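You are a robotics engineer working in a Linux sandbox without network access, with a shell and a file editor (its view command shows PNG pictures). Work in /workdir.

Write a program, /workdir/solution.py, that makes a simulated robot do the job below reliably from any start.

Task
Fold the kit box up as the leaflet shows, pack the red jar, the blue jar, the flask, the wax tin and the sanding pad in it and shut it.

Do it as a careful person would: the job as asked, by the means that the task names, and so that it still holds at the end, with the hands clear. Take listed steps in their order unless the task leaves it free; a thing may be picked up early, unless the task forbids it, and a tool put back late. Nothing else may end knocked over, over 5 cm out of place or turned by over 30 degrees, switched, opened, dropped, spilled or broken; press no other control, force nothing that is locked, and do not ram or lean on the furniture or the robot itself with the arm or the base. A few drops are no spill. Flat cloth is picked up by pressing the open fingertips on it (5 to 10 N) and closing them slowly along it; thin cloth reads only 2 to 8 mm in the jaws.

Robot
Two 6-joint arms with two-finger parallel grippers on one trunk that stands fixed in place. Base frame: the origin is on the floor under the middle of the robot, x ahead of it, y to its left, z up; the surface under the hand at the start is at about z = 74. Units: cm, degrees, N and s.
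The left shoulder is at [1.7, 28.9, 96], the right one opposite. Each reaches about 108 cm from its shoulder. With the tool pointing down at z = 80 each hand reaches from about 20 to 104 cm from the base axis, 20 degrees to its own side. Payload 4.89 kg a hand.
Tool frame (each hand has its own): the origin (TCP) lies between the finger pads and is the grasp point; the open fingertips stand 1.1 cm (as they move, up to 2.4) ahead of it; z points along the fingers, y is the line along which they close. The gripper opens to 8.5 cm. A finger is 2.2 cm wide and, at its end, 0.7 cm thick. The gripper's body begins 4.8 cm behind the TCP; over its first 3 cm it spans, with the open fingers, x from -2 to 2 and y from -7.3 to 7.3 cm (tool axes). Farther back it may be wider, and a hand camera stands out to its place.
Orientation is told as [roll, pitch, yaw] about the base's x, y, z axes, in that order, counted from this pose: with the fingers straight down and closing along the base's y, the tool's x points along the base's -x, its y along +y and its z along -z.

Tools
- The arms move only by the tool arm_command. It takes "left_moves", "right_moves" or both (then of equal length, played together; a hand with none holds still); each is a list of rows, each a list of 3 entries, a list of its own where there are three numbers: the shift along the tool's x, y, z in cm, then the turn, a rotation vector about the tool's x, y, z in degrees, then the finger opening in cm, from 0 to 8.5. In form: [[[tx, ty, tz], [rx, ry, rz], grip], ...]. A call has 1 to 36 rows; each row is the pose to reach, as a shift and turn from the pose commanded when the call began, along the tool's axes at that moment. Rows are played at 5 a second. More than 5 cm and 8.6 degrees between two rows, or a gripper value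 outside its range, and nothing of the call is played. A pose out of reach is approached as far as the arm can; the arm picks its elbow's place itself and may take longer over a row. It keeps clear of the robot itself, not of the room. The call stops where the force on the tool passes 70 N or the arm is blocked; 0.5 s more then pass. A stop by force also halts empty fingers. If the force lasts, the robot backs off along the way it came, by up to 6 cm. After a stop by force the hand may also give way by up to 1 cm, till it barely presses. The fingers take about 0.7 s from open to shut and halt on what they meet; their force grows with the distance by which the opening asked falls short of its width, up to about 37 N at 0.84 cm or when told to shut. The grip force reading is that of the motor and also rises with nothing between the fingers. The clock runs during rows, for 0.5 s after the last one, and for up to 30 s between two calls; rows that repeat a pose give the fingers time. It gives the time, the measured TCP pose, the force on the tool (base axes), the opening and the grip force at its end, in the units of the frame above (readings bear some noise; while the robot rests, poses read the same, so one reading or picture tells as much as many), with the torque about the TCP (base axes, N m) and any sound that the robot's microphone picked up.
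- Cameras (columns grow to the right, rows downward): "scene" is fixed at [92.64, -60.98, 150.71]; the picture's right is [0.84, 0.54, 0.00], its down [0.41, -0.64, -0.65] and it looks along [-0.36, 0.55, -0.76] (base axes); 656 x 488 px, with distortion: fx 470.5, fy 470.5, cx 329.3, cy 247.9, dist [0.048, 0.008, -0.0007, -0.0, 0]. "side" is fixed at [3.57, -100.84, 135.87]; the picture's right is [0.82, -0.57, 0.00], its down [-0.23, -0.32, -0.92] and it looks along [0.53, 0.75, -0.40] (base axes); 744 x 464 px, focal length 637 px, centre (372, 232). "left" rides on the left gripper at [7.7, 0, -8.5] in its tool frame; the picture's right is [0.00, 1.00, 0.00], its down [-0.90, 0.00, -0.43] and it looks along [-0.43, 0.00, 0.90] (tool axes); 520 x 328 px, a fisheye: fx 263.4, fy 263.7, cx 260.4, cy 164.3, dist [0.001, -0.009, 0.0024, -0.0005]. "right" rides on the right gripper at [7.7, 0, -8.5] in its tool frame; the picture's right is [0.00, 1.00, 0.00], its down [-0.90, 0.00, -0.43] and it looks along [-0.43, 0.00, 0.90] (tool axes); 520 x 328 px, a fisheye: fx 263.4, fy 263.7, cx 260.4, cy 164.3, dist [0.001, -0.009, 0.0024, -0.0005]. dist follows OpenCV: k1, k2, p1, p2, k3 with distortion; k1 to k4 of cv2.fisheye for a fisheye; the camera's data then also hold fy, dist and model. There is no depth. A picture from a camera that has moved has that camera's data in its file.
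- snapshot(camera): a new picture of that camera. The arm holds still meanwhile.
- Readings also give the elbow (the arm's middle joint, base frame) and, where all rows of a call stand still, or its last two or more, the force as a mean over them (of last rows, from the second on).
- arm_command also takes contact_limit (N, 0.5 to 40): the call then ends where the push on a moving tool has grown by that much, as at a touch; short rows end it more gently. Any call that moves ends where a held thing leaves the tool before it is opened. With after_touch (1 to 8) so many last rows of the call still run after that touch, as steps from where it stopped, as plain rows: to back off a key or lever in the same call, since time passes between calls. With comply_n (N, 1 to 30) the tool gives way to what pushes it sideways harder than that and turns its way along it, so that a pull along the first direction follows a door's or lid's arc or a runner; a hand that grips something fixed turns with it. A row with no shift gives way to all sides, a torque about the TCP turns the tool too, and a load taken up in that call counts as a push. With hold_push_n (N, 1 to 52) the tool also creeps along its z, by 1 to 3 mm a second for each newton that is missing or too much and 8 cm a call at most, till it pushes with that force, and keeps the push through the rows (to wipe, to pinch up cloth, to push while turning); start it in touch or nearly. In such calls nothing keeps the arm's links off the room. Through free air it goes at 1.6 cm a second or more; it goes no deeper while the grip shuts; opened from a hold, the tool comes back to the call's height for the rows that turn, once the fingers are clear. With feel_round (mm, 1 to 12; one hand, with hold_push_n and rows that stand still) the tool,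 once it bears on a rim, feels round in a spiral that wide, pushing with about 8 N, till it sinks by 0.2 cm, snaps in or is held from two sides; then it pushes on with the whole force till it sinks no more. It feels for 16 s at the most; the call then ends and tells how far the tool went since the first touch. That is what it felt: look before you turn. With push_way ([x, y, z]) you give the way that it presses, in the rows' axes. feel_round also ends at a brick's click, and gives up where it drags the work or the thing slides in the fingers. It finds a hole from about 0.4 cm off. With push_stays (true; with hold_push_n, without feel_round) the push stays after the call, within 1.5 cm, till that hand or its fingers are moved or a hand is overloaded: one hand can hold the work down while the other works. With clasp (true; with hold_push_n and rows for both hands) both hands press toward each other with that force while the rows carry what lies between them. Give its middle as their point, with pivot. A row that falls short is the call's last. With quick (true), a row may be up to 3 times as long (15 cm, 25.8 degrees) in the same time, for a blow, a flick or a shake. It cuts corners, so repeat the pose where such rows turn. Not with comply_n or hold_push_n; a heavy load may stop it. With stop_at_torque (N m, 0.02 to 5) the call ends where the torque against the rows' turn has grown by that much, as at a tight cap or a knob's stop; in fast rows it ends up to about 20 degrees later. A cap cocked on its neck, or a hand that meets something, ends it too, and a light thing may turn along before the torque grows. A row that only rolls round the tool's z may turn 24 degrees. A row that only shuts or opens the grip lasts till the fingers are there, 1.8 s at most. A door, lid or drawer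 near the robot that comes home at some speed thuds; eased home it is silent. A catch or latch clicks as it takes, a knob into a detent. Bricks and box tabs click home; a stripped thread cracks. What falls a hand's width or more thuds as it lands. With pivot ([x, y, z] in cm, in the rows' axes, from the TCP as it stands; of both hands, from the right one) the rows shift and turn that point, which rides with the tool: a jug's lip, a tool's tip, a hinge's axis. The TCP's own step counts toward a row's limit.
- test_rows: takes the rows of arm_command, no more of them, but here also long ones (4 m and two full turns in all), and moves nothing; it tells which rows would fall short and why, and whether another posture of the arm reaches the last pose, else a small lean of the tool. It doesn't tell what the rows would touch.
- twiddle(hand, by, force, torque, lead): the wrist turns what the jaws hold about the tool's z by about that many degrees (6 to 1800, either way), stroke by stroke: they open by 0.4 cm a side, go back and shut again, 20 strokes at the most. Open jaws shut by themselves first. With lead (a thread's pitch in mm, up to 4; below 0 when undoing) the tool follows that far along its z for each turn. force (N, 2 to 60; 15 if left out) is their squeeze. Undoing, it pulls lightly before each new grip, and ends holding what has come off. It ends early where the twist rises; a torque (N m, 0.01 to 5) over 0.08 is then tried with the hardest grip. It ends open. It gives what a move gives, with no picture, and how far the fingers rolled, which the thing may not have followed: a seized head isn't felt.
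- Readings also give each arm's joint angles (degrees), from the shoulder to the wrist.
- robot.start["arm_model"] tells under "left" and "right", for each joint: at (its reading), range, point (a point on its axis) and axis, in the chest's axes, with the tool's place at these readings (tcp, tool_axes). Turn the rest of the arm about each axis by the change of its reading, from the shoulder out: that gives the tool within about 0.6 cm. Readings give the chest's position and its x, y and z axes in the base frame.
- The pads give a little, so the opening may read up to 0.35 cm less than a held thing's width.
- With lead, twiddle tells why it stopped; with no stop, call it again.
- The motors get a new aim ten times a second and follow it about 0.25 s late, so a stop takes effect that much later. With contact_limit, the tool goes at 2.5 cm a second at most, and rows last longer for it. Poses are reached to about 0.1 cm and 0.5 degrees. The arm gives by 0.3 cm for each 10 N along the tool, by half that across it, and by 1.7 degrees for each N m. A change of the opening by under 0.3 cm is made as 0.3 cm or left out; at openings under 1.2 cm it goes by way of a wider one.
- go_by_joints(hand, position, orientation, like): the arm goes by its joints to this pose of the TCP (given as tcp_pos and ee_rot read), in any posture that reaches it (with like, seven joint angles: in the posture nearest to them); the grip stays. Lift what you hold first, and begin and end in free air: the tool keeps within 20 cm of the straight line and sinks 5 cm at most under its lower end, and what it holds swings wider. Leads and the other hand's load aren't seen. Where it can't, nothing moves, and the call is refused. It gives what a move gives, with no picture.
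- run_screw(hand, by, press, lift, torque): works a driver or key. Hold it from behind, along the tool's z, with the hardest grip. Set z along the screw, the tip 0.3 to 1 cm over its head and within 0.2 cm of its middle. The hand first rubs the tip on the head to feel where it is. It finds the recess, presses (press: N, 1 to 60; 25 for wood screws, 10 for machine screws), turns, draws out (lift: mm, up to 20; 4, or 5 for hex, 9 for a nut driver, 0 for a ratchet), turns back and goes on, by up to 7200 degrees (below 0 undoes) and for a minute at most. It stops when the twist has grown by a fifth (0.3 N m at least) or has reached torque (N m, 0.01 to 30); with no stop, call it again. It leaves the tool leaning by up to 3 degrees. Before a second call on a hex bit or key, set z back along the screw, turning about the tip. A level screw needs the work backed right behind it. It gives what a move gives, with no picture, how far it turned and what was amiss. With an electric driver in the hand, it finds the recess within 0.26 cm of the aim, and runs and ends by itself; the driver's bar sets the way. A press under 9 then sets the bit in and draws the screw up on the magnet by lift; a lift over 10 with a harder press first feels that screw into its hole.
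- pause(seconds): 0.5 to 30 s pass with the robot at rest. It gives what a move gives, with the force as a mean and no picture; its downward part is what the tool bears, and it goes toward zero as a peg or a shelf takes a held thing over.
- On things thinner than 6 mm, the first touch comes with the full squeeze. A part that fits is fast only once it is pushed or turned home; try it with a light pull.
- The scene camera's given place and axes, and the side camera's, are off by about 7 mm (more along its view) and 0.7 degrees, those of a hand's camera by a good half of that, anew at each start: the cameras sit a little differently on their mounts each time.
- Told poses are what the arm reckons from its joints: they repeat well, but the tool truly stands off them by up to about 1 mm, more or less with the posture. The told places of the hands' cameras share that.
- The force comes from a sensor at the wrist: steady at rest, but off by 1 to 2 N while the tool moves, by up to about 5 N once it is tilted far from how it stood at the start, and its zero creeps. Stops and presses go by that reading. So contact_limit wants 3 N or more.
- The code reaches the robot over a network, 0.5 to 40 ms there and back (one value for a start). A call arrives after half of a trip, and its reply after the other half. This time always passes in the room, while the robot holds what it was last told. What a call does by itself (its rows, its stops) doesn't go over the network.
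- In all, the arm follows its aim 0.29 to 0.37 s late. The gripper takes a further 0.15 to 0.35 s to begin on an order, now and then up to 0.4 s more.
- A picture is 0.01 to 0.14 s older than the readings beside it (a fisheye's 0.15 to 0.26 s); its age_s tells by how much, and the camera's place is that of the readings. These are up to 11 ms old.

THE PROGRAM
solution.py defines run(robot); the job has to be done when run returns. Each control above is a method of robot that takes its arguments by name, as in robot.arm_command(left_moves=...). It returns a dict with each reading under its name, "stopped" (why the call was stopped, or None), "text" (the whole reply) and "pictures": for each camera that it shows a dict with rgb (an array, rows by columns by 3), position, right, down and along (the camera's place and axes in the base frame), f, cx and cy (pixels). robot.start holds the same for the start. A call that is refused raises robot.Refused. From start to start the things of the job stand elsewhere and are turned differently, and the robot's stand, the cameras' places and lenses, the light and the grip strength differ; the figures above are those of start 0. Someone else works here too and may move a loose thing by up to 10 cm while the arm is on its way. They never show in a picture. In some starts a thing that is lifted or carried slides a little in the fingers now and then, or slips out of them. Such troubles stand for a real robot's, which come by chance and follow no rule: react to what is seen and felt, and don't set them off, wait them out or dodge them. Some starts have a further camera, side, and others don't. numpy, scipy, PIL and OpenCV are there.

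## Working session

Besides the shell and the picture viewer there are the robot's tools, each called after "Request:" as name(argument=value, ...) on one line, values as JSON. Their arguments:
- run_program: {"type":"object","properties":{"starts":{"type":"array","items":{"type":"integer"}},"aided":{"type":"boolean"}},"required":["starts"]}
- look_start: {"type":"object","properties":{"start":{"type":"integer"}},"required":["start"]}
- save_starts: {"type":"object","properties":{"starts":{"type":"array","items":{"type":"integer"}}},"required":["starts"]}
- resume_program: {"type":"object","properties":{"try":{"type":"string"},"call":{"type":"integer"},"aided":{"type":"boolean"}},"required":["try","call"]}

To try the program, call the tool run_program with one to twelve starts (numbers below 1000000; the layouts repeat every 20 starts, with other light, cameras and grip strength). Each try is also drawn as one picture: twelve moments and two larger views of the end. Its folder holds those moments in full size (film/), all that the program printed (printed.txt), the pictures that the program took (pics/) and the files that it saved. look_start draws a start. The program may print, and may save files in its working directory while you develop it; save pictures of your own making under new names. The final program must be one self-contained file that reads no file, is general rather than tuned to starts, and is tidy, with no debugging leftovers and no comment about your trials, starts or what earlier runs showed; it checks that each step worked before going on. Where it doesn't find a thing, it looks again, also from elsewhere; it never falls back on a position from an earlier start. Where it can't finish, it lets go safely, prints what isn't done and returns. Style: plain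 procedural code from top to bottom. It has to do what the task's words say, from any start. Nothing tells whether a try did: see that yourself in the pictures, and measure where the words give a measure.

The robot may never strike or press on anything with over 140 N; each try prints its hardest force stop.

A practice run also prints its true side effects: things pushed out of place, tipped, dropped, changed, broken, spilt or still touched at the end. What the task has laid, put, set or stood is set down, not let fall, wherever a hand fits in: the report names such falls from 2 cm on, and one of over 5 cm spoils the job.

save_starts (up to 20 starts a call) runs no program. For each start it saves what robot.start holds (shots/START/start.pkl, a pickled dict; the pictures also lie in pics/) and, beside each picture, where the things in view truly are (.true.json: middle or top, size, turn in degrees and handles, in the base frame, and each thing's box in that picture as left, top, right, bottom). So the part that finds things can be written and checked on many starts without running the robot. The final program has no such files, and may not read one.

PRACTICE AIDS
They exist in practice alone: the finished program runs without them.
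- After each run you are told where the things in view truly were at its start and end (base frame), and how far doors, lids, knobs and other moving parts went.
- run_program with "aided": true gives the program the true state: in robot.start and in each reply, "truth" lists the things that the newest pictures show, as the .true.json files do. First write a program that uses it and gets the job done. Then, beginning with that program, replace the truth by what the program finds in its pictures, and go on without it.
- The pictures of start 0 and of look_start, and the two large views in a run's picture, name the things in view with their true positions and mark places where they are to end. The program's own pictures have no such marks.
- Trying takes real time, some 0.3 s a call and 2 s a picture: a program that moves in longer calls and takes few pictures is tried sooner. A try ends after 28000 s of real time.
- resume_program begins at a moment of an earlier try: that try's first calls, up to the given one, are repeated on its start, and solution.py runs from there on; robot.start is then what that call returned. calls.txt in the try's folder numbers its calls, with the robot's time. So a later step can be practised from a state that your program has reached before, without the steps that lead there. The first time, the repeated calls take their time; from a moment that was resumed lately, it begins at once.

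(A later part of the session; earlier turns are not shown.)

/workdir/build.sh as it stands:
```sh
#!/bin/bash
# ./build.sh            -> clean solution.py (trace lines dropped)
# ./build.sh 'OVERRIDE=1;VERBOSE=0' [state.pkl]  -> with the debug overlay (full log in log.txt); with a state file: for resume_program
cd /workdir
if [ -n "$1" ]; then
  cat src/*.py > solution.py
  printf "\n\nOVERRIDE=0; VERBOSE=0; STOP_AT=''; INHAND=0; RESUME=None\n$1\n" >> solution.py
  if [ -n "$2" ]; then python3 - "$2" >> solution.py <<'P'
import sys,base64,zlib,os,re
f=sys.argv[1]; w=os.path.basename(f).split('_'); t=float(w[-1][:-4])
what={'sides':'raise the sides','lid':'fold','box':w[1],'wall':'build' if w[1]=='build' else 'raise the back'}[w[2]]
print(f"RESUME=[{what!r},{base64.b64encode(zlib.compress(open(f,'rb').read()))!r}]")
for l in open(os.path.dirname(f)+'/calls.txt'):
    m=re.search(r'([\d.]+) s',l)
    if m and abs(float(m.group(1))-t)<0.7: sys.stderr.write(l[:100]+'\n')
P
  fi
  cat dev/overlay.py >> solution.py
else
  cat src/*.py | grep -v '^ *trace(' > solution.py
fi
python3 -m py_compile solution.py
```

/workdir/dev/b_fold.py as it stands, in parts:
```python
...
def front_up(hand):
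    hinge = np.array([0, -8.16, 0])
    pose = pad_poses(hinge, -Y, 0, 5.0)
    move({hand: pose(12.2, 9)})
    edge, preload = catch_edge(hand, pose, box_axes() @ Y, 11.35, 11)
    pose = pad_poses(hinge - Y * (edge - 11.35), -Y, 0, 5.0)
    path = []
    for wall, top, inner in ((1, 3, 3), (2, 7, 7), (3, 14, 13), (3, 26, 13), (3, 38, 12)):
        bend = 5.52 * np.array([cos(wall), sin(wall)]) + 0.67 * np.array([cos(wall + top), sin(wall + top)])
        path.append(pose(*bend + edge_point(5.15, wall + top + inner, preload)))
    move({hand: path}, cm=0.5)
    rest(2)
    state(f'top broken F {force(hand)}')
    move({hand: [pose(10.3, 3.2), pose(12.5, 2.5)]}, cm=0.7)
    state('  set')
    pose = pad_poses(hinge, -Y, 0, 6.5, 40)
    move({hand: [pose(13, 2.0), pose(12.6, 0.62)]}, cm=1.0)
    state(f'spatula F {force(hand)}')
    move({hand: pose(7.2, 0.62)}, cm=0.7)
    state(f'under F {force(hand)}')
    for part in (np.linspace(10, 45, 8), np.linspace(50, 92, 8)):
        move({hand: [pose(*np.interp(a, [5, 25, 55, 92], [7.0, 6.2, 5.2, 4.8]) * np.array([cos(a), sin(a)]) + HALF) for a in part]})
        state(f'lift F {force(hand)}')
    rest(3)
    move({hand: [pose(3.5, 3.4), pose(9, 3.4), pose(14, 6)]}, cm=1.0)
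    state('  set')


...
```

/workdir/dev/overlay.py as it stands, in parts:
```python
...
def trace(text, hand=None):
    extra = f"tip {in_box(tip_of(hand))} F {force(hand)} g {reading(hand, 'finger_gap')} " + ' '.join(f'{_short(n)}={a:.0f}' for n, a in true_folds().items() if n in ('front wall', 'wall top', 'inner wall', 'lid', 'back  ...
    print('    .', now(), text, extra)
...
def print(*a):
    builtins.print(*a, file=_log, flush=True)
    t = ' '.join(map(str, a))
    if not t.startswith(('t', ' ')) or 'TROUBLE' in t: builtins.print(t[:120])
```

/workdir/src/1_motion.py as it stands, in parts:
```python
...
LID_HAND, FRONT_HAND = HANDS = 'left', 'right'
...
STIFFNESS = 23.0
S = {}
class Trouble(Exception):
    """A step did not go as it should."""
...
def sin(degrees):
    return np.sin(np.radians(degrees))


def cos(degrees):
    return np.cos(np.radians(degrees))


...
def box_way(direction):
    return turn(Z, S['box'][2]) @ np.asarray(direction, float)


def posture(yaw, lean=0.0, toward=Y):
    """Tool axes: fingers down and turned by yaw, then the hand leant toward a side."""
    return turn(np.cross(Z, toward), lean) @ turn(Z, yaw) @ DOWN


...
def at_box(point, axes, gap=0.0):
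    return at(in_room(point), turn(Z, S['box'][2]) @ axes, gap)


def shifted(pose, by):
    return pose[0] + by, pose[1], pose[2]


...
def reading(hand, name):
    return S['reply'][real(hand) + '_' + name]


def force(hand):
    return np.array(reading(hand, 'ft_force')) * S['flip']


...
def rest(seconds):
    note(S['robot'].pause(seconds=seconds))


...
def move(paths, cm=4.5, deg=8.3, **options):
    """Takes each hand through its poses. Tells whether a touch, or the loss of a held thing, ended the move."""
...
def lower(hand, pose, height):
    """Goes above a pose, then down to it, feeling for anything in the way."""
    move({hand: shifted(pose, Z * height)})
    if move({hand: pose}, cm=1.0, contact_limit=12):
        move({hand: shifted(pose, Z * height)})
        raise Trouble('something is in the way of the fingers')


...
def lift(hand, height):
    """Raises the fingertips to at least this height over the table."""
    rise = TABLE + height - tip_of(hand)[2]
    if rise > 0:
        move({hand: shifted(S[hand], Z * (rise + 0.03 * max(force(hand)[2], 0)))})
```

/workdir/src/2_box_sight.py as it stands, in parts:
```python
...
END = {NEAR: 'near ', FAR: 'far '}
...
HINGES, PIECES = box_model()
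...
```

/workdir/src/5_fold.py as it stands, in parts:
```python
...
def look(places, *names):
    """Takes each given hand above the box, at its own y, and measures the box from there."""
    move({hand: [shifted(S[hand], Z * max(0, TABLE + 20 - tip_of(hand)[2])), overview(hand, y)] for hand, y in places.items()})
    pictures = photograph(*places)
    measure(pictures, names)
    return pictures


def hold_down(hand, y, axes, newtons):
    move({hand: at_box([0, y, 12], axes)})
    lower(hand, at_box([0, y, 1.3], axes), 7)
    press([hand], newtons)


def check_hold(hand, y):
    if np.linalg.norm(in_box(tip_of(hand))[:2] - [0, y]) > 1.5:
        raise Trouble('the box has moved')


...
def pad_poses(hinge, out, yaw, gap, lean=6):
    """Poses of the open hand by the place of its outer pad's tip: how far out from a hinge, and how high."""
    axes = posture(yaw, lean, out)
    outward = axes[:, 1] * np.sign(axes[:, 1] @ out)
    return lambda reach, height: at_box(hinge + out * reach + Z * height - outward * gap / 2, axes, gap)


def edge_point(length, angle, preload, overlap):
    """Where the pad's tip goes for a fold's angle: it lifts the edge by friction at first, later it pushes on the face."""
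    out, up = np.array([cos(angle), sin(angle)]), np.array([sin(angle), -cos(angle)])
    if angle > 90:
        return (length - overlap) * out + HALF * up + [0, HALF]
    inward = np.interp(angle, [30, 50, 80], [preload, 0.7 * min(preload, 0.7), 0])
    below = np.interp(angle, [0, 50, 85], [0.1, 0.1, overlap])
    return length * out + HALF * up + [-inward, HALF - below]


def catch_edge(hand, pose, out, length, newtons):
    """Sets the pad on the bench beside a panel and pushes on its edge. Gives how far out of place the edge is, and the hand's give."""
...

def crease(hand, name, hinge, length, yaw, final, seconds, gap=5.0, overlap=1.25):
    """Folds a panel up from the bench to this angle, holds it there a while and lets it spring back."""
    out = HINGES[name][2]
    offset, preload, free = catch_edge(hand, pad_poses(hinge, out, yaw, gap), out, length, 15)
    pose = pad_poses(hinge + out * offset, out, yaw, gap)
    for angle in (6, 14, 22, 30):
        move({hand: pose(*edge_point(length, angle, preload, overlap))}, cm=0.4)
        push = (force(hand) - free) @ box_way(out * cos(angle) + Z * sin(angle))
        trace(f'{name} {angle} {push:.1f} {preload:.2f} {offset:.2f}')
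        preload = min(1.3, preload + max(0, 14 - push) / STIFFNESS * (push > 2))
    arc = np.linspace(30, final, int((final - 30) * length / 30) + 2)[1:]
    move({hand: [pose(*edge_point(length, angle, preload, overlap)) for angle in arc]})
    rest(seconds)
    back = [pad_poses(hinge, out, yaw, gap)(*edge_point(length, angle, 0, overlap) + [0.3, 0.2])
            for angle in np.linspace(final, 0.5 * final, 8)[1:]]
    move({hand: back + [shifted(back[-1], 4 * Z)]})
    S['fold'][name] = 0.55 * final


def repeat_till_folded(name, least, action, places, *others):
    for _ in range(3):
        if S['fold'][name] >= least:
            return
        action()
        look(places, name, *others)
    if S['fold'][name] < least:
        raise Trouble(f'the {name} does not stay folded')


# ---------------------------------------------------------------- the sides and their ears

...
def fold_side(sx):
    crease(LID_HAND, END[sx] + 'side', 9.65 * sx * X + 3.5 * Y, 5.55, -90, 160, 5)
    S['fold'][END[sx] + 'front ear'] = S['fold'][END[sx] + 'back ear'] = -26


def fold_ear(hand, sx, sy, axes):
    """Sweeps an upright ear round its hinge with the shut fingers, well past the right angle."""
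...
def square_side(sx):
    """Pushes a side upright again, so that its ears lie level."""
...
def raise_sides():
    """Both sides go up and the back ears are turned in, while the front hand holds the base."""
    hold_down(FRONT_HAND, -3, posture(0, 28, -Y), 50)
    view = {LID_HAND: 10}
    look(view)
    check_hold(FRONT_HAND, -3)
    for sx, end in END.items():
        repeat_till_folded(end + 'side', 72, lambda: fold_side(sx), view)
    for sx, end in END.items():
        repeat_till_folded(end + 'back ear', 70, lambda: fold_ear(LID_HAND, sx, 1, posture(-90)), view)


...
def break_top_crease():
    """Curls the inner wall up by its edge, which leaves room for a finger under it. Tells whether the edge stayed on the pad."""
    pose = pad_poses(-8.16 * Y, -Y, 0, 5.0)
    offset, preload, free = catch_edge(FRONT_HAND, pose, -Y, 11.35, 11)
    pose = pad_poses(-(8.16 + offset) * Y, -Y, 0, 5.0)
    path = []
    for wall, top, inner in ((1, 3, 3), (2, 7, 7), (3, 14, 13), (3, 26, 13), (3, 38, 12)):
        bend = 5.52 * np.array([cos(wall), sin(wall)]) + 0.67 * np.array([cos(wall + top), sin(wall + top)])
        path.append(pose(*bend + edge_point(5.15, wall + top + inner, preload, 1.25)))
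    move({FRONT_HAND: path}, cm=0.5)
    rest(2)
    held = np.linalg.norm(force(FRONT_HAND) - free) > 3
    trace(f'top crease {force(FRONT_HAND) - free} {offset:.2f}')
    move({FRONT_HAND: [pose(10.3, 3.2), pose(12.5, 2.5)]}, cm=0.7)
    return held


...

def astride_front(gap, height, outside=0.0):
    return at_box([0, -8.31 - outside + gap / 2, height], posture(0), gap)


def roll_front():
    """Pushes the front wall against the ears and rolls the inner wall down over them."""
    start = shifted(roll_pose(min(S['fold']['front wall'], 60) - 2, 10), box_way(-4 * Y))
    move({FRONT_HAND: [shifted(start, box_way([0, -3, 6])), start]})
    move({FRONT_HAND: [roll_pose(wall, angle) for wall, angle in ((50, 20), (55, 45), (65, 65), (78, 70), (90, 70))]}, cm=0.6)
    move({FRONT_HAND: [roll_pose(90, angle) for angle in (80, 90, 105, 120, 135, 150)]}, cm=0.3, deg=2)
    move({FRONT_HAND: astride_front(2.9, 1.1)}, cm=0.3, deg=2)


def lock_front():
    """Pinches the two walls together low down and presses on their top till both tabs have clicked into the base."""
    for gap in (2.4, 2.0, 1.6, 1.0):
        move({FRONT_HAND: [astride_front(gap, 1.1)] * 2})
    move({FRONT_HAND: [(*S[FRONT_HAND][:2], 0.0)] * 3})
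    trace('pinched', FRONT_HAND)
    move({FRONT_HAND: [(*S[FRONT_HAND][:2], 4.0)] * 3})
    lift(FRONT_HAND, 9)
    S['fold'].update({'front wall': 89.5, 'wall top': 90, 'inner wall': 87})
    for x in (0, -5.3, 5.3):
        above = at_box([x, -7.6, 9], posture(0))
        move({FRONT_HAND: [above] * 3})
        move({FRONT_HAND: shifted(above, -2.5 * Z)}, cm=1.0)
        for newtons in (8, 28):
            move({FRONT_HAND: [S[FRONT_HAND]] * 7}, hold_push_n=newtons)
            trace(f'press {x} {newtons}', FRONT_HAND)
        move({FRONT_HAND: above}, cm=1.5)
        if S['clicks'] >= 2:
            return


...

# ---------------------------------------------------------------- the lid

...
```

```bash
cd /workdir && for s in 2 3 4 5 6 11 17 18 19; do echo "== $s"; grep -v -E '^    \. t[0-9]+ (near|far|flap) ' runs/038_start$s/log.txt | grep -v -E 'look[0-9]+ err \[[^]]*\] *$' | grep -E 'STOP|TROUBLE|Trying|Taking|False|slip|!!|short|heard|pinched|press' | cut -c1-130; done
```

```text
== 2
    . t315 pinched tip [ 0.07 -7.51  1.31] F [0.3 4.9 3.6] g 2.0 inner=84 top=83 front=89
    . t323 press 0 8 tip [-0.01 -7.56  5.83] F [-2.1  0.2  7.3] g 0.0 inner=55 top=64 front=51
    . t325 press 0 28 tip [ 0.02 -7.57  5.78] F [-6.9  0.3 28.4] g 0.0 inner=58 top=62 front=51
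    . t332 press -5.3 8 tip [-5.36 -7.5   5.86] F [-1.6  0.9  6.5] g 0.0 inner=55 top=64 front=51
    . t334 press -5.3 28 tip [-5.38 -7.48  5.76] F [-7.4 -1.6 27.6] g 0.0 inner=59 top=61 front=52
    . t341 press 5.3 8 tip [ 5.34 -7.55  5.84] F [-1.7  0.4  6.3] g 0.0 inner=55 top=64 front=51
    . t343 press 5.3 28 tip [ 5.3  -7.56  5.78] F [-6.5  0.7 26.6] g 0.0 inner=58 top=62 front=51
    . t373 pinched tip [ 0.05 -7.63  1.02] F [-1.3 -1.4  1.3] g 1.68 inner=97 top=74 front=89
    . t381 press 0 8 tip [-0.01 -7.55  5.82] F [-1.9 -0.2  8.4] g 0.0 inner=60 top=60 front=51
    . t383 press 0 28 tip [ 0.01 -7.53  5.75] F [-6.3  0.7 26.3] g 0.0 inner=63 top=58 front=52
    . t389 press -5.3 8 tip [-5.33 -7.54  5.83] F [-1.4  0.   6.7] g 0.0 inner=60 top=60 front=51
    . t391 press -5.3 28 tip [-5.33 -7.5   5.76] F [-7.3 -1.8 28.2] g 0.0 inner=62 top=58 front=52
    . t398 press 5.3 8 tip [ 5.37 -7.55  5.83] F [-1.7 -0.1  7.7] g 0.0 inner=60 top=60 front=50
    . t400 press 5.3 28 tip [ 5.37 -7.53  5.79] F [-6.9  0.6 28.8] g 0.0 inner=63 top=58 front=51
   t417 STOP stopped in row 20 (right hand): the held thing left the tool; the commanded pose is now the measured
   t424 STOP stopped in row 2 (right hand): the held thing left the tool; the commanded pose is now the measured 
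    . t431 pinched tip [-0.02 -7.98  1.15] F [ 0.9 -3.8  1.4] g 0.92 inner=110 top=70 front=90
   t439 heard: click, click
    . t439 press 0 8 tip [-0.04 -7.55  5.85] F [-2.  -0.6  8.6] g 0.0 inner=98 top=81 front=90
    . t441 press 0 28 tip [-0.01 -7.45  5.68] F [-7.1  0.7 27.4] g 0.0 inner=85 top=94 front=90
   t553 right short [-0.26 -0.   -0.93]
== 3
   t260 right short [-0.44  0.58 -0.65]
   t379 STOP stopped in row 20 (right hand): the held thing left the tool; the commanded pose is now the measured
    . t389 pinched tip [ 0.08 -7.61  1.36] F [1.1 2.5 4.6] g 1.79 inner=91 top=78 front=89
    . t397 press 0 8 tip [-0.05 -7.5   5.86] F [-1.6  1.6  7.1] g 0.0 inner=57 top=62 front=51
    . t399 press 0 28 tip [-0.04 -7.45  5.77] F [-7.3 -0.7 27.2] g 0.0 inner=62 top=59 front=52
    . t405 press -5.3 8 tip [-5.25 -7.57  5.84] F [-1.6  1.5  8.8] g 0.0 inner=58 top=62 front=51
    . t407 press -5.3 28 tip [-5.25 -7.56  5.79] F [-6.7 -0.5 28.6] g 0.0 inner=61 top=60 front=51
    . t413 press 5.3 8 tip [ 5.32 -7.59  5.85] F [-1.2  1.9  6.4] g 0.0 inner=58 top=62 front=50
    . t415 press 5.3 28 tip [ 5.35 -7.56  5.76] F [-7.3 -0.4 28.2] g 0.0 inner=61 top=60 front=50
    . t443 pinched tip [ 0.02 -7.94  1.27] F [-0.4 -5.7  6.9] g 0.94 inner=110 top=70 front=90
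   t451 heard: click, click
    . t451 press 0 8 tip [ 0.02 -7.54  5.86] F [-3.4  0.   7.7] g 0.0 inner=98 top=81 front=90
    . t453 press 0 28 tip [ 0.03 -7.48  5.68] F [-6.9  0.  27.2] g 0.0 inner=85 top=94 front=90
   t560 right short [-0.27  0.02 -1.16]
== 4
   t40 STOP stopped in row 10 (left hand): the held thing left the tool; the commanded pose is now the measured 
The wax tin slipped out of the fingers.
t41 set_down left False [59. 33.  0.]
   t340 STOP stopped in row 20 (right hand): the held thing left the tool; the commanded pose is now the measured
    . t350 pinched tip [-0.02 -7.85  1.36] F [-0.2  1.6  4.9] g 0.92 inner=109 top=72 front=90
   t358 heard: click, click
    . t358 press 0 8 tip [ 0.02 -7.55  5.81] F [-0.1 -1.5  7.5] g 0.0 inner=99 top=80 front=90
    . t360 press 0 28 tip [ 0.05 -7.47  5.68] F [-7.5 -1.3 29.7] g 0.0 inner=85 top=94 front=90
   t675 heard: thud
   t675 STOP stopped in row 14 (left hand): the held thing left the tool; the commanded pose is now the measured 
The sanding pad slipped out of the fingers.
t676 set_down left False [63.99 -6.9   0.9 ]
t690 take_hold sanding pad right False lean None gap 8.53
== 5
    . t436 pinched tip [ 0.11 -7.65  1.27] F [0.7 2.8 3.6] g 1.54 top=73 front=89 inner=100
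    . t444 press 0 8 tip [ 0.04 -7.6   5.98] F [-0.5 -0.5  7.4] g 0.0 top=71 front=90 inner=104
    . t446 press 0 28 tip [ 0.04 -7.59  5.95] F [-5.3 -3.  27.2] g 0.0 top=71 front=90 inner=104
    . t452 press -5.3 8 tip [-5.3  -7.55  5.97] F [-1.5  0.2  8.5] g 0.0 top=71 front=89 inner=103
    . t454 press -5.3 28 tip [-5.29 -7.53  5.92] F [-6.2 -4.1 29.3] g 0.0 top=71 front=89 inner=103
    . t461 press 5.3 8 tip [ 5.28 -7.66  5.96] F [-2.  -2.6  7.5] g 0.0 top=71 front=89 inner=103
    . t463 press 5.3 28 tip [ 5.28 -7.66  5.93] F [-7.4 -5.  28.5] g 0.0 top=72 front=89 inner=102
   t481 STOP stopped in row 20 (right hand): the held thing left the tool; the commanded pose is now the measured
   t488 STOP stopped in row 2 (right hand): the held thing left the tool; the commanded pose is now the measured 
    . t495 pinched tip [-0.04 -7.97  1.14] F [-0.6 -5.5  1.2] g 0.93 top=71 front=90 inner=110
   t503 heard: click, click
    . t503 press 0 8 tip [ 0.09 -7.54  5.9 ] F [-0.7 -0.9  7.5] g 0.0 top=81 front=90 inner=98
    . t505 press 0 28 tip [ 0.09 -7.49  5.71] F [-6.7 -0.9 27.8] g 0.0 top=95 front=90 inner=85
   t623 right short [-0.24 -0.12 -0.99]
   t796 STOP stopped in row 2 (left hand): the held thing left the tool; the commanded pose is now the measured o
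t800 take_hold wax tin left False lean None gap 7.2
== 6
   t80 STOP stopped in row 1 (right hand): the force on the tool passed its limit at 70 N (the readings are from
Trying to raise the sides: the arm met something: stopped in row 1 (right hand): the force on the tool passed its limit at 70 N (t
   t85 right short [-0.12 -0.12  1.42]
    . t401 pinched tip [ 0.03 -7.98  1.24] F [ 1.2 -0.2  7.3] g 0.91 inner=108 top=72 front=90
   t410 heard: click, click
    . t410 press 0 8 tip [-0.01 -7.57  5.84] F [-1.2  2.3  8. ] g 0.0 inner=98 top=81 front=90
    . t412 press 0 28 tip [-0.01 -7.53  5.66] F [-6.8  0.4 28.5] g 0.0 inner=84 top=95 front=90
   t527 right short [-0.29 -0.22 -1.03]
== 11
t82 take_hold flask right False lean None gap 5.44
t86 take_hold flask right False lean None gap 8.53
   t138 STOP stopped in row 1 (right hand): the force on the tool passed its limit at 70 N (the readings are from
Trying to raise the sides: the arm met something: stopped in row 1 (right hand): the force on the tool passed its limit at 70 N (t
   t143 right short [-0.12  0.07  1.41]
   t182 STOP stopped in row 2 (right hand): the force on the tool passed its limit at 70 N (the readings are from
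Trying to raise the sides: the arm met something: stopped in row 2 (right hand): the force on the tool passed its limit at 70 N (t
   t188 right short [-0.13  0.01  1.42]
   t458 STOP stopped in row 20 (right hand): the held thing left the tool; the commanded pose is now the measured
    . t470 pinched tip [ 0.08 -7.88  1.38] F [ 0.9 -2.9  4.8] g 0.94 inner=109 top=71 front=90
   t478 heard: click, click
    . t478 press 0 8 tip [ 0.01 -7.58  5.88] F [ 0.9 -0.4  8.1] g 0.0 inner=99 top=80 front=90
    . t480 press 0 28 tip [ 0.04 -7.55  5.72] F [-6.   0.7 29.7] g 0.0 inner=88 top=92 front=90
== 17
   t310 STOP stopped in row 20 (left hand): the held thing left the tool; the commanded pose is now the measured 
    . t320 pinched tip [-0.03 -7.47  1.38] F [1.7 7.4 4. ] g 1.76 front=89 top=78 inner=92
   t326 heard: click, click
    . t329 press 0 8 tip [ 0.1  -7.56  5.91] F [-0.6 -0.8  8.6] g 0.0 front=90 top=80 inner=99
    . t331 press 0 28 tip [ 0.09 -7.46  5.74] F [-5.9 -0.3 27.8] g 0.0 front=90 top=94 inner=85
   t441 right short [-0.17 -0.13 -1.23]
t620 take_hold wax tin right False lean None gap 7.25
t624 take_hold wax tin right False lean None gap 8.53
== 18
    . t378 pinched tip [ 0.15 -7.97  1.37] F [-0.5 -3.1  6.1] g 0.93 inner=109 top=72 front=90
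   t386 heard: click, click
    . t386 press 0 8 tip [-0.01 -7.61  5.93] F [-2.7 -0.1  6.9] g 0.0 inner=98 top=81 front=90
    . t388 press 0 28 tip [-0.   -7.55  5.74] F [-8.9 -1.1 27.1] g 0.0 inner=85 top=94 front=90
   t528 right short [-0.35 -0.12 -0.85]
t761 take_hold sanding pad left False lean None gap 6.03
t765 take_hold sanding pad left False lean None gap 8.53
== 19
    . t377 pinched tip [ 0.05 -7.76  1.42] F [ 2.  -3.8  7. ] g 1.56 inner=98 top=74 front=89
   t385 heard: click, click
    . t385 press 0 8 tip [ 0.11 -7.6   5.8 ] F [-0.2 -1.2  8.5] g 0.0 inner=99 top=80 front=90
    . t387 press 0 28 tip [ 0.11 -7.53  5.63] F [-7.4 -2.1 28.6] g 0.0 inner=85 top=95 front=90
```

```bash
cd /workdir && ls pics t dev | head -80; ls -t /tmp/*.png | head -20; tail -30 runs/038_start4/printed.txt | cut -c1-200
```

```text
dev:
a_core.py
b_fold.py
cam.py
dbg.py
e1.py
e10.py
e11.py
e12.py
e13.py
e14.py
e15.py
e16.py
e17.py
e2.py
e3.py
e4.py
e5.py
e6.py
e7.py
e8.py
e9.py
lib0.py
overlay.py

pics:

t:
common.py
layout.py
mock.py
outline.py
outline2.py
t1.py
t2.py
t3.py
t4.py
t5.py
v1.py
v2.py
/tmp/o.png
/tmp/sv_a.png
/tmp/sv_c.png
/tmp/sv_b.png
/tmp/a.png
/tmp/m1.png
/tmp/m0.png
The wax tin slipped out of the fingers.
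The sanding pad slipped out of the fingers.
The box is folded, packed and shut.
```

View /workdir/runs/038_start4/film.png

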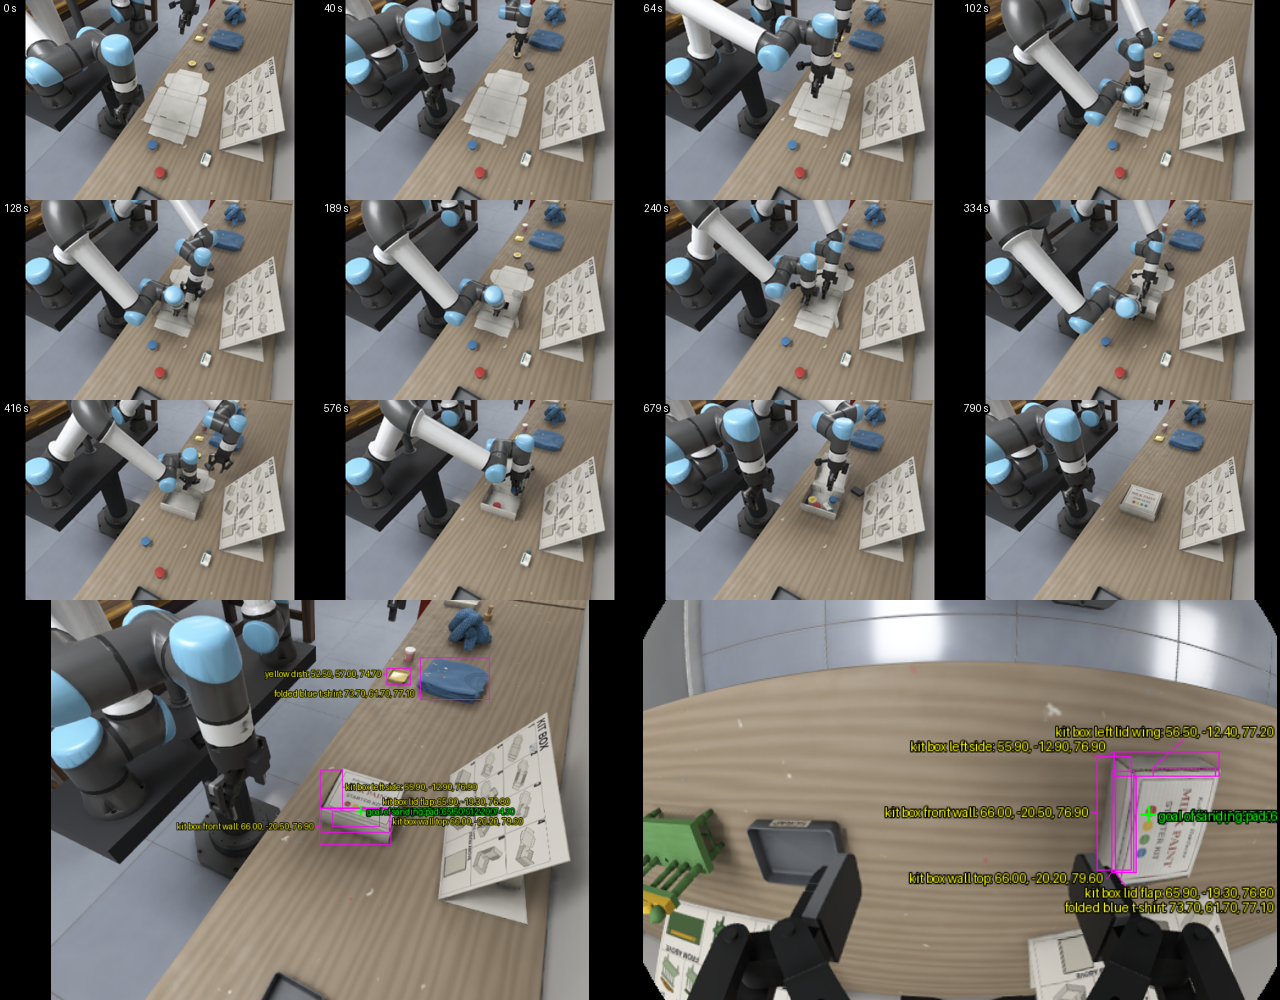

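```bash
cd /workdir && ls runs | head -12; ls runs/001*/pics 2>/dev/null | head -30; python3 - <<'E'
import cv2,glob
im=cv2.imread(sorted(glob.glob('/workdir/runs/038_start4/film/*'))[0]); print(im.shape, sorted(glob.glob('/workdir/runs/038_start4/film/*'))[:3])
E
ls /tmp/*.png /tmp/*.jpg 2>/dev/null
```

```text
002_start0
003_start0
004_start0
005_start0
006_start0
007_start0
008_start0
009_start15
010_start15
011_start15
012_start15
013_start15
(400, 640, 3) ['/workdir/runs/038_start4/film/00_0s.png', '/workdir/runs/038_start4/film/01_40s.png', '/workdir/runs/038_start4/film/02_64s.png']
/tmp/a.png
/tmp/m0.png
/tmp/m1.png
/tmp/o.png
/tmp/sv_a.png
/tmp/sv_b.png
/tmp/sv_c.png
```

```bash
cd /workdir && ls runs/002_start0 runs/002_start0/pics runs/003_start0/pics runs/004_start0/pics 2>/dev/null | head -70
```

```text
runs/002_start0:
a.pkl
b.pkl
c.pkl
calls.txt
d.pkl
e.pkl
f.pkl
film
film.png
g.pkl
pics
printed.txt
solution.py

runs/002_start0/pics:
000_left.json
000_left.png
000_right.json
000_right.png
000_scene.json
000_scene.png
000_side.json
000_side.png
002_right.json
002_right.png
004_right.json
004_right.png
006_right.json
006_right.png
010_left.json
010_left.png
012_left.json
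012_left.png
019_right.json
019_right.png
020_side.json
020_side.png

runs/003_start0/pics:
000_left.json
000_left.png
000_right.json
000_right.png
000_scene.json
000_scene.png
000_side.json
000_side.png
019_side.json
019_side.png
024_scene.json
024_scene.png
049_side.json
049_side.png
052_side.json
052_side.png

runs/004_start0/pics:
000_left.json
000_left.png
000_right.json
000_right.png
000_scene.json
000_scene.png
000_side.json
000_side.png
013_side.json
013_side.png
036_side.json
036_side.png
```

```bash
cd /workdir && python3 - <<'E'
import cv2,numpy as np
ims=[cv2.imread(f'runs/002_start0/pics/{n}.png') for n in ('002_right','004_right','006_right','019_right')]
cv2.imwrite('/tmp/a.png',np.vstack([np.hstack(ims[:2]),np.hstack(ims[2:])]))
E
```

```text
(no output)
```

View /tmp/a.png

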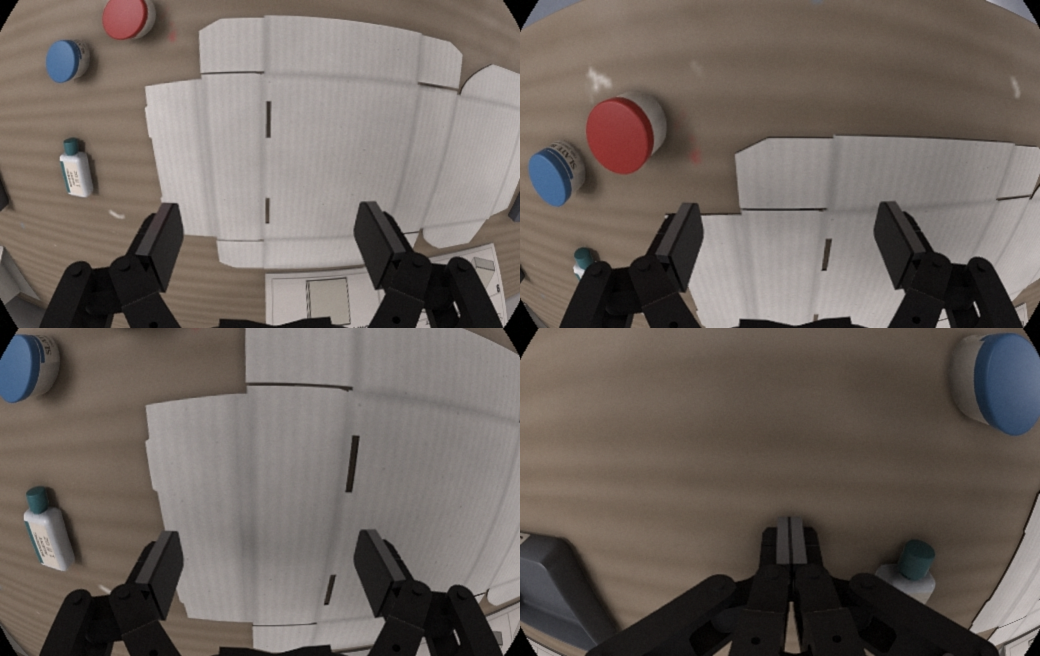

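```bash
cd /workdir && python3 - <<'E'
import cv2,numpy as np
ims=[cv2.imread(f'runs/002_start0/pics/{n}.png') for n in ('010_left','012_left')]
cv2.imwrite('/tmp/a.png',cv2.resize(np.vstack([cv2.rotate(i,cv2.ROTATE_180) for i in ims]),None,fx=1.8,fy=1.8,interpolation=cv2.INTER_CUBIC))
E
```

```text
(no output)
```

View /tmp/a.png

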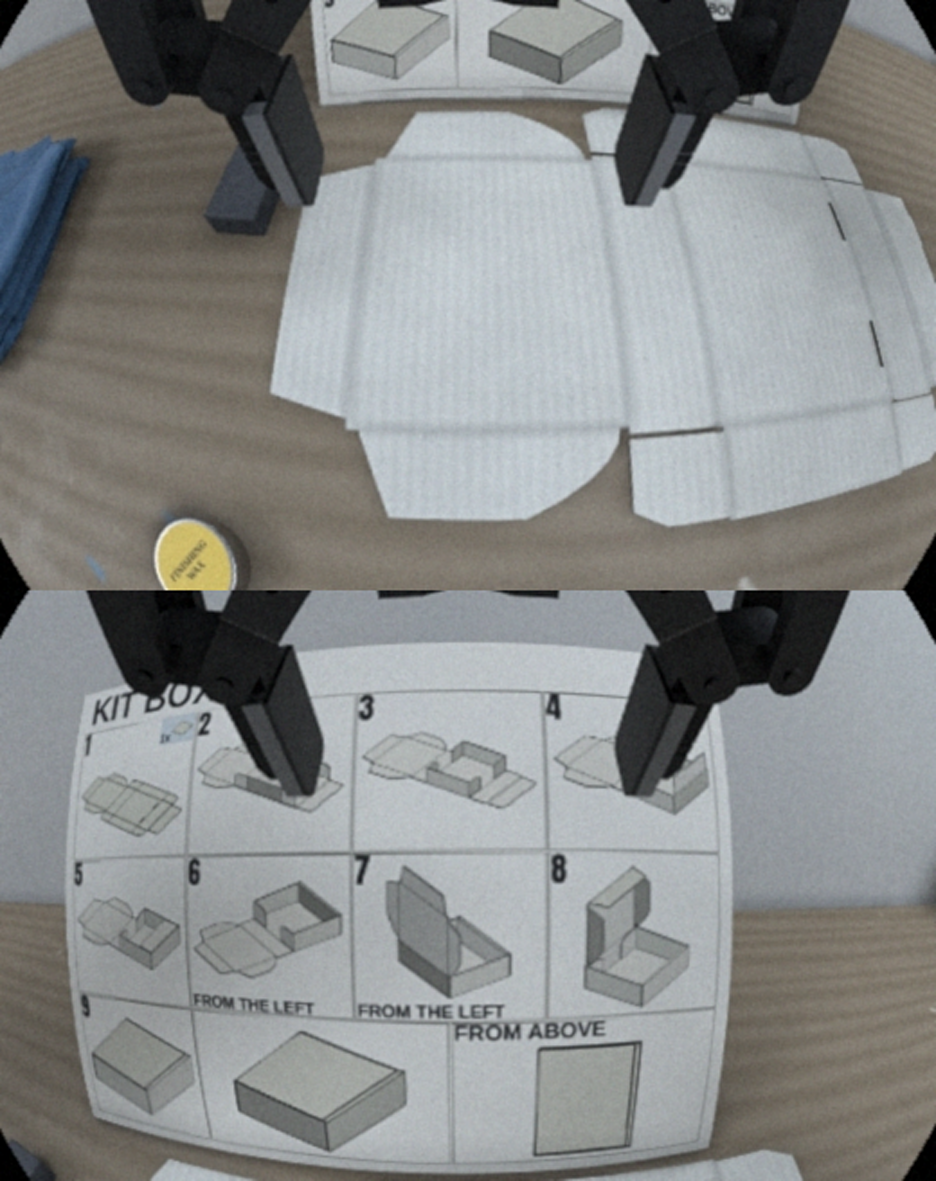

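```bash
cd /workdir && python3 - <<'E'
import re
p='src/5_fold.py'; s=open(p).read()
old=s[s.index("def crease(hand"):s.index("def repeat_till_folded")]
new='''def lift_edge(hand, name, hinge, length, yaw, gap):
    """Breaks a fresh crease: the pad lifts the edge with a steady push toward the hinge. Gives where the hinge truly is, and the preload."""
    out = HINGES[name][2]
    offset, preload, free = catch_edge(hand, pad_poses(hinge, out, yaw, gap), out, length, 15)
    for angle in (6, 14, 22, 30):
        move({hand: pad_poses(hinge + out * offset, out, yaw, gap)(*edge_point(length, angle, preload))}, cm=0.4)
        push = (force(hand) - free) @ box_way(out * cos(angle) + Z * sin(angle))
        trace(f'{name} {angle} {push:.1f} {preload:.2f} {offset:.2f}')
        preload = min(1.3, preload + max(0, 14 - push) / STIFFNESS * (push > 2))
    return hinge + out * offset, preload


def crease(hand, name, hinge, length, yaw, final, seconds, gap=5.0, overlap=1.25):
    """Folds a panel up to this angle, holds it there a while and lets it spring back."""
    out, start = HINGES[name][2], S['fold'][name]
    drawn = pad_poses(hinge, out, yaw, gap)
    if start < 30:
        start, (true_hinge, preload) = 30, lift_edge(hand, name, hinge, length, yaw, gap)
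    else:
        start, true_hinge, preload = start - 20, hinge, 0.7
        outside = drawn(*edge_point(length, start, -0.4, overlap))
        move({hand: shifted(outside, 7 * Z)})
        lower(hand, outside, 3.5)
    pose = pad_poses(true_hinge, out, yaw, gap)
    arc = np.linspace(start, final, int((final - start) * length / 30) + 2)[1:]
    move({hand: [pose(*edge_point(length, angle, preload, overlap)) for angle in arc]})
    rest(seconds)
    back = [drawn(*edge_point(length, angle, 0, overlap) + [0.3, 0.2]) for angle in np.linspace(final, 0.5 * final, 8)[1:]]
    move({hand: back + [shifted(back[-1], 4 * Z)]})
    S['fold'][name] = 0.55 * final


'''
s=s.replace(old,new)
s=s.replace("def edge_point(length, angle, preload, overlap):","def edge_point(length, angle, preload, overlap=1.25):")
s=s.replace("edge_point(5.15, wall + top + inner, preload, 1.25)","edge_point(5.15, wall + top + inner, preload)")
s=s.replace("""        repeat_till_folded(end + 'side', 72, lambda: fold_side(sx), view)
""","""        if S['fold'][end + 'back ear'] < 20:
            repeat_till_folded(end + 'side', 83, lambda: fold_side(sx), view, 77)
""")
old=s[s.index("def repeat_till_folded"):s.index("# ---------------------------------------------------------------- the sides and their ears")]
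new='''def repeat_till_folded(name, wanted, action, places, enough=None):
    """Works on a fold till it stays at the wanted angle; after three tries a smaller one may do."""
    for _ in range(3):
        if S['fold'][name] >= wanted:
            return
        action()
        look(places, name)
    if S['fold'][name] < (enough or wanted):
        raise Trouble(f'the {name} does not stay folded')


'''
s=s.replace(old,new)
old=s[s.index("def astride_front"):s.index("def roll_front")]
new='''def astride_front(gap, height, outside=0.0, lean=0.0):
    """The hand over the front wall, with its outer pad on that wall."""
    return at_box([0, -8.31 - outside + max(gap, 1.0) / 2, height], posture(0, lean, -Y), gap)


'''
s=s.replace(old,new)
old=s[s.index("def lock_front"):s.index("# ---------------------------------------------------------------- the lid")]
new='''def pinch_walls():
    """Pinches the two walls together low down. The hand rolls outward meanwhile, so that the inner pad helps the tabs over the base."""
    move({FRONT_HAND: astride_front(2.9, 1.1, lean=-6)}, deg=3)
    for gap, lean in ((2.4, -5), (2.0, -3), (1.6, -1), (1.0, 1), (0, 3)):
        move({FRONT_HAND: [astride_front(gap, 1.0, lean=lean)] * 2})
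        trace(f'pinch {gap} {lean}', FRONT_HAND)
    for _ in range(5):
        move({FRONT_HAND: [astride_front(0, 0.9)] * 2})
        width = reading(FRONT_HAND, 'finger_gap')
        trace('pinched', FRONT_HAND)
        if not 1.1 < width < 3.2:
            break
        move({FRONT_HAND: [astride_front(0, 0.9, lean=lean) for lean in (-7, 5, 5, 5)]}, deg=2)
    move({FRONT_HAND: [(*S[FRONT_HAND][:2], max(4.0, width + 0.6))] * 3})
    lift(FRONT_HAND, 11)
    return width < 2.0


def press_tabs():
    """Presses on the double wall's top till both tabs have clicked into the base."""
    for x in (0, -5.3, 5.3):
        above = at_box([x, -7.6, 9], posture(0))
        move({FRONT_HAND: [above] * 3})
        if move({FRONT_HAND: shifted(above, -2.5 * Z)}, cm=1.0, contact_limit=8):
            return
        for newtons in (8, 28):
            move({FRONT_HAND: [S[FRONT_HAND]] * 7}, hold_push_n=newtons)
            trace(f'press {x} {newtons}', FRONT_HAND)
        move({FRONT_HAND: above}, cm=1.5)
        if S['clicks'] >= 2:
            return


def build_front():
    """The front ears are turned in and the front wall is rolled over them and locked, while the other hand holds the base."""
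    hold_down(LID_HAND, 4, posture(0, 28, Y), 45)
    view = {FRONT_HAND: -10}
    look(view)
    check_hold(LID_HAND, 4)
    if S['fold']['front wall'] < 25:
        for sx, end in END.items():
            repeat_till_folded(end + 'front ear', 70, lambda: fold_ear(FRONT_HAND, sx, -1, posture(0)), view)
    for _ in range(4):
        if S['fold']['front wall'] < 80:
            for sx in END:
                square_side(sx)
            look(view, 'near side', 'far side')
            repeat_till_folded('front wall', 25, raise_front, view)
            roll_front()
        else:
            lower(FRONT_HAND, astride_front(5.5, 1.6, 0.8), 8)
            move({FRONT_HAND: [astride_front(3.8, 1.4), astride_front(2.9, 1.1)]}, cm=0.3)
        if pinch_walls():
            S['fold'].update({'front wall': 89.5, 'wall top': 90, 'inner wall': 87})
            press_tabs()
        look(view, 'front wall')
        if S['fold']['front wall'] < 80:
            S['fold'].update({'wall top': 55, 'inner wall': 30})
        elif S['clicks'] >= 2:
            return
    raise Trouble('the tabs of the front wall do not click home')


'''
s=s.replace(old,new)
open(p,'w').write(s)
E
./build.sh "OVERRIDE=0;VERBOSE=1;STOP_AT='fold'" && timeout 500 python3 t/mock.py 0 2>&1 | tail -8
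```

```text
Giving up: stop here. Still to do: fold the edges of the lid, raise the back wall, pack the box, shut the box.
268.4000000000001 126
```

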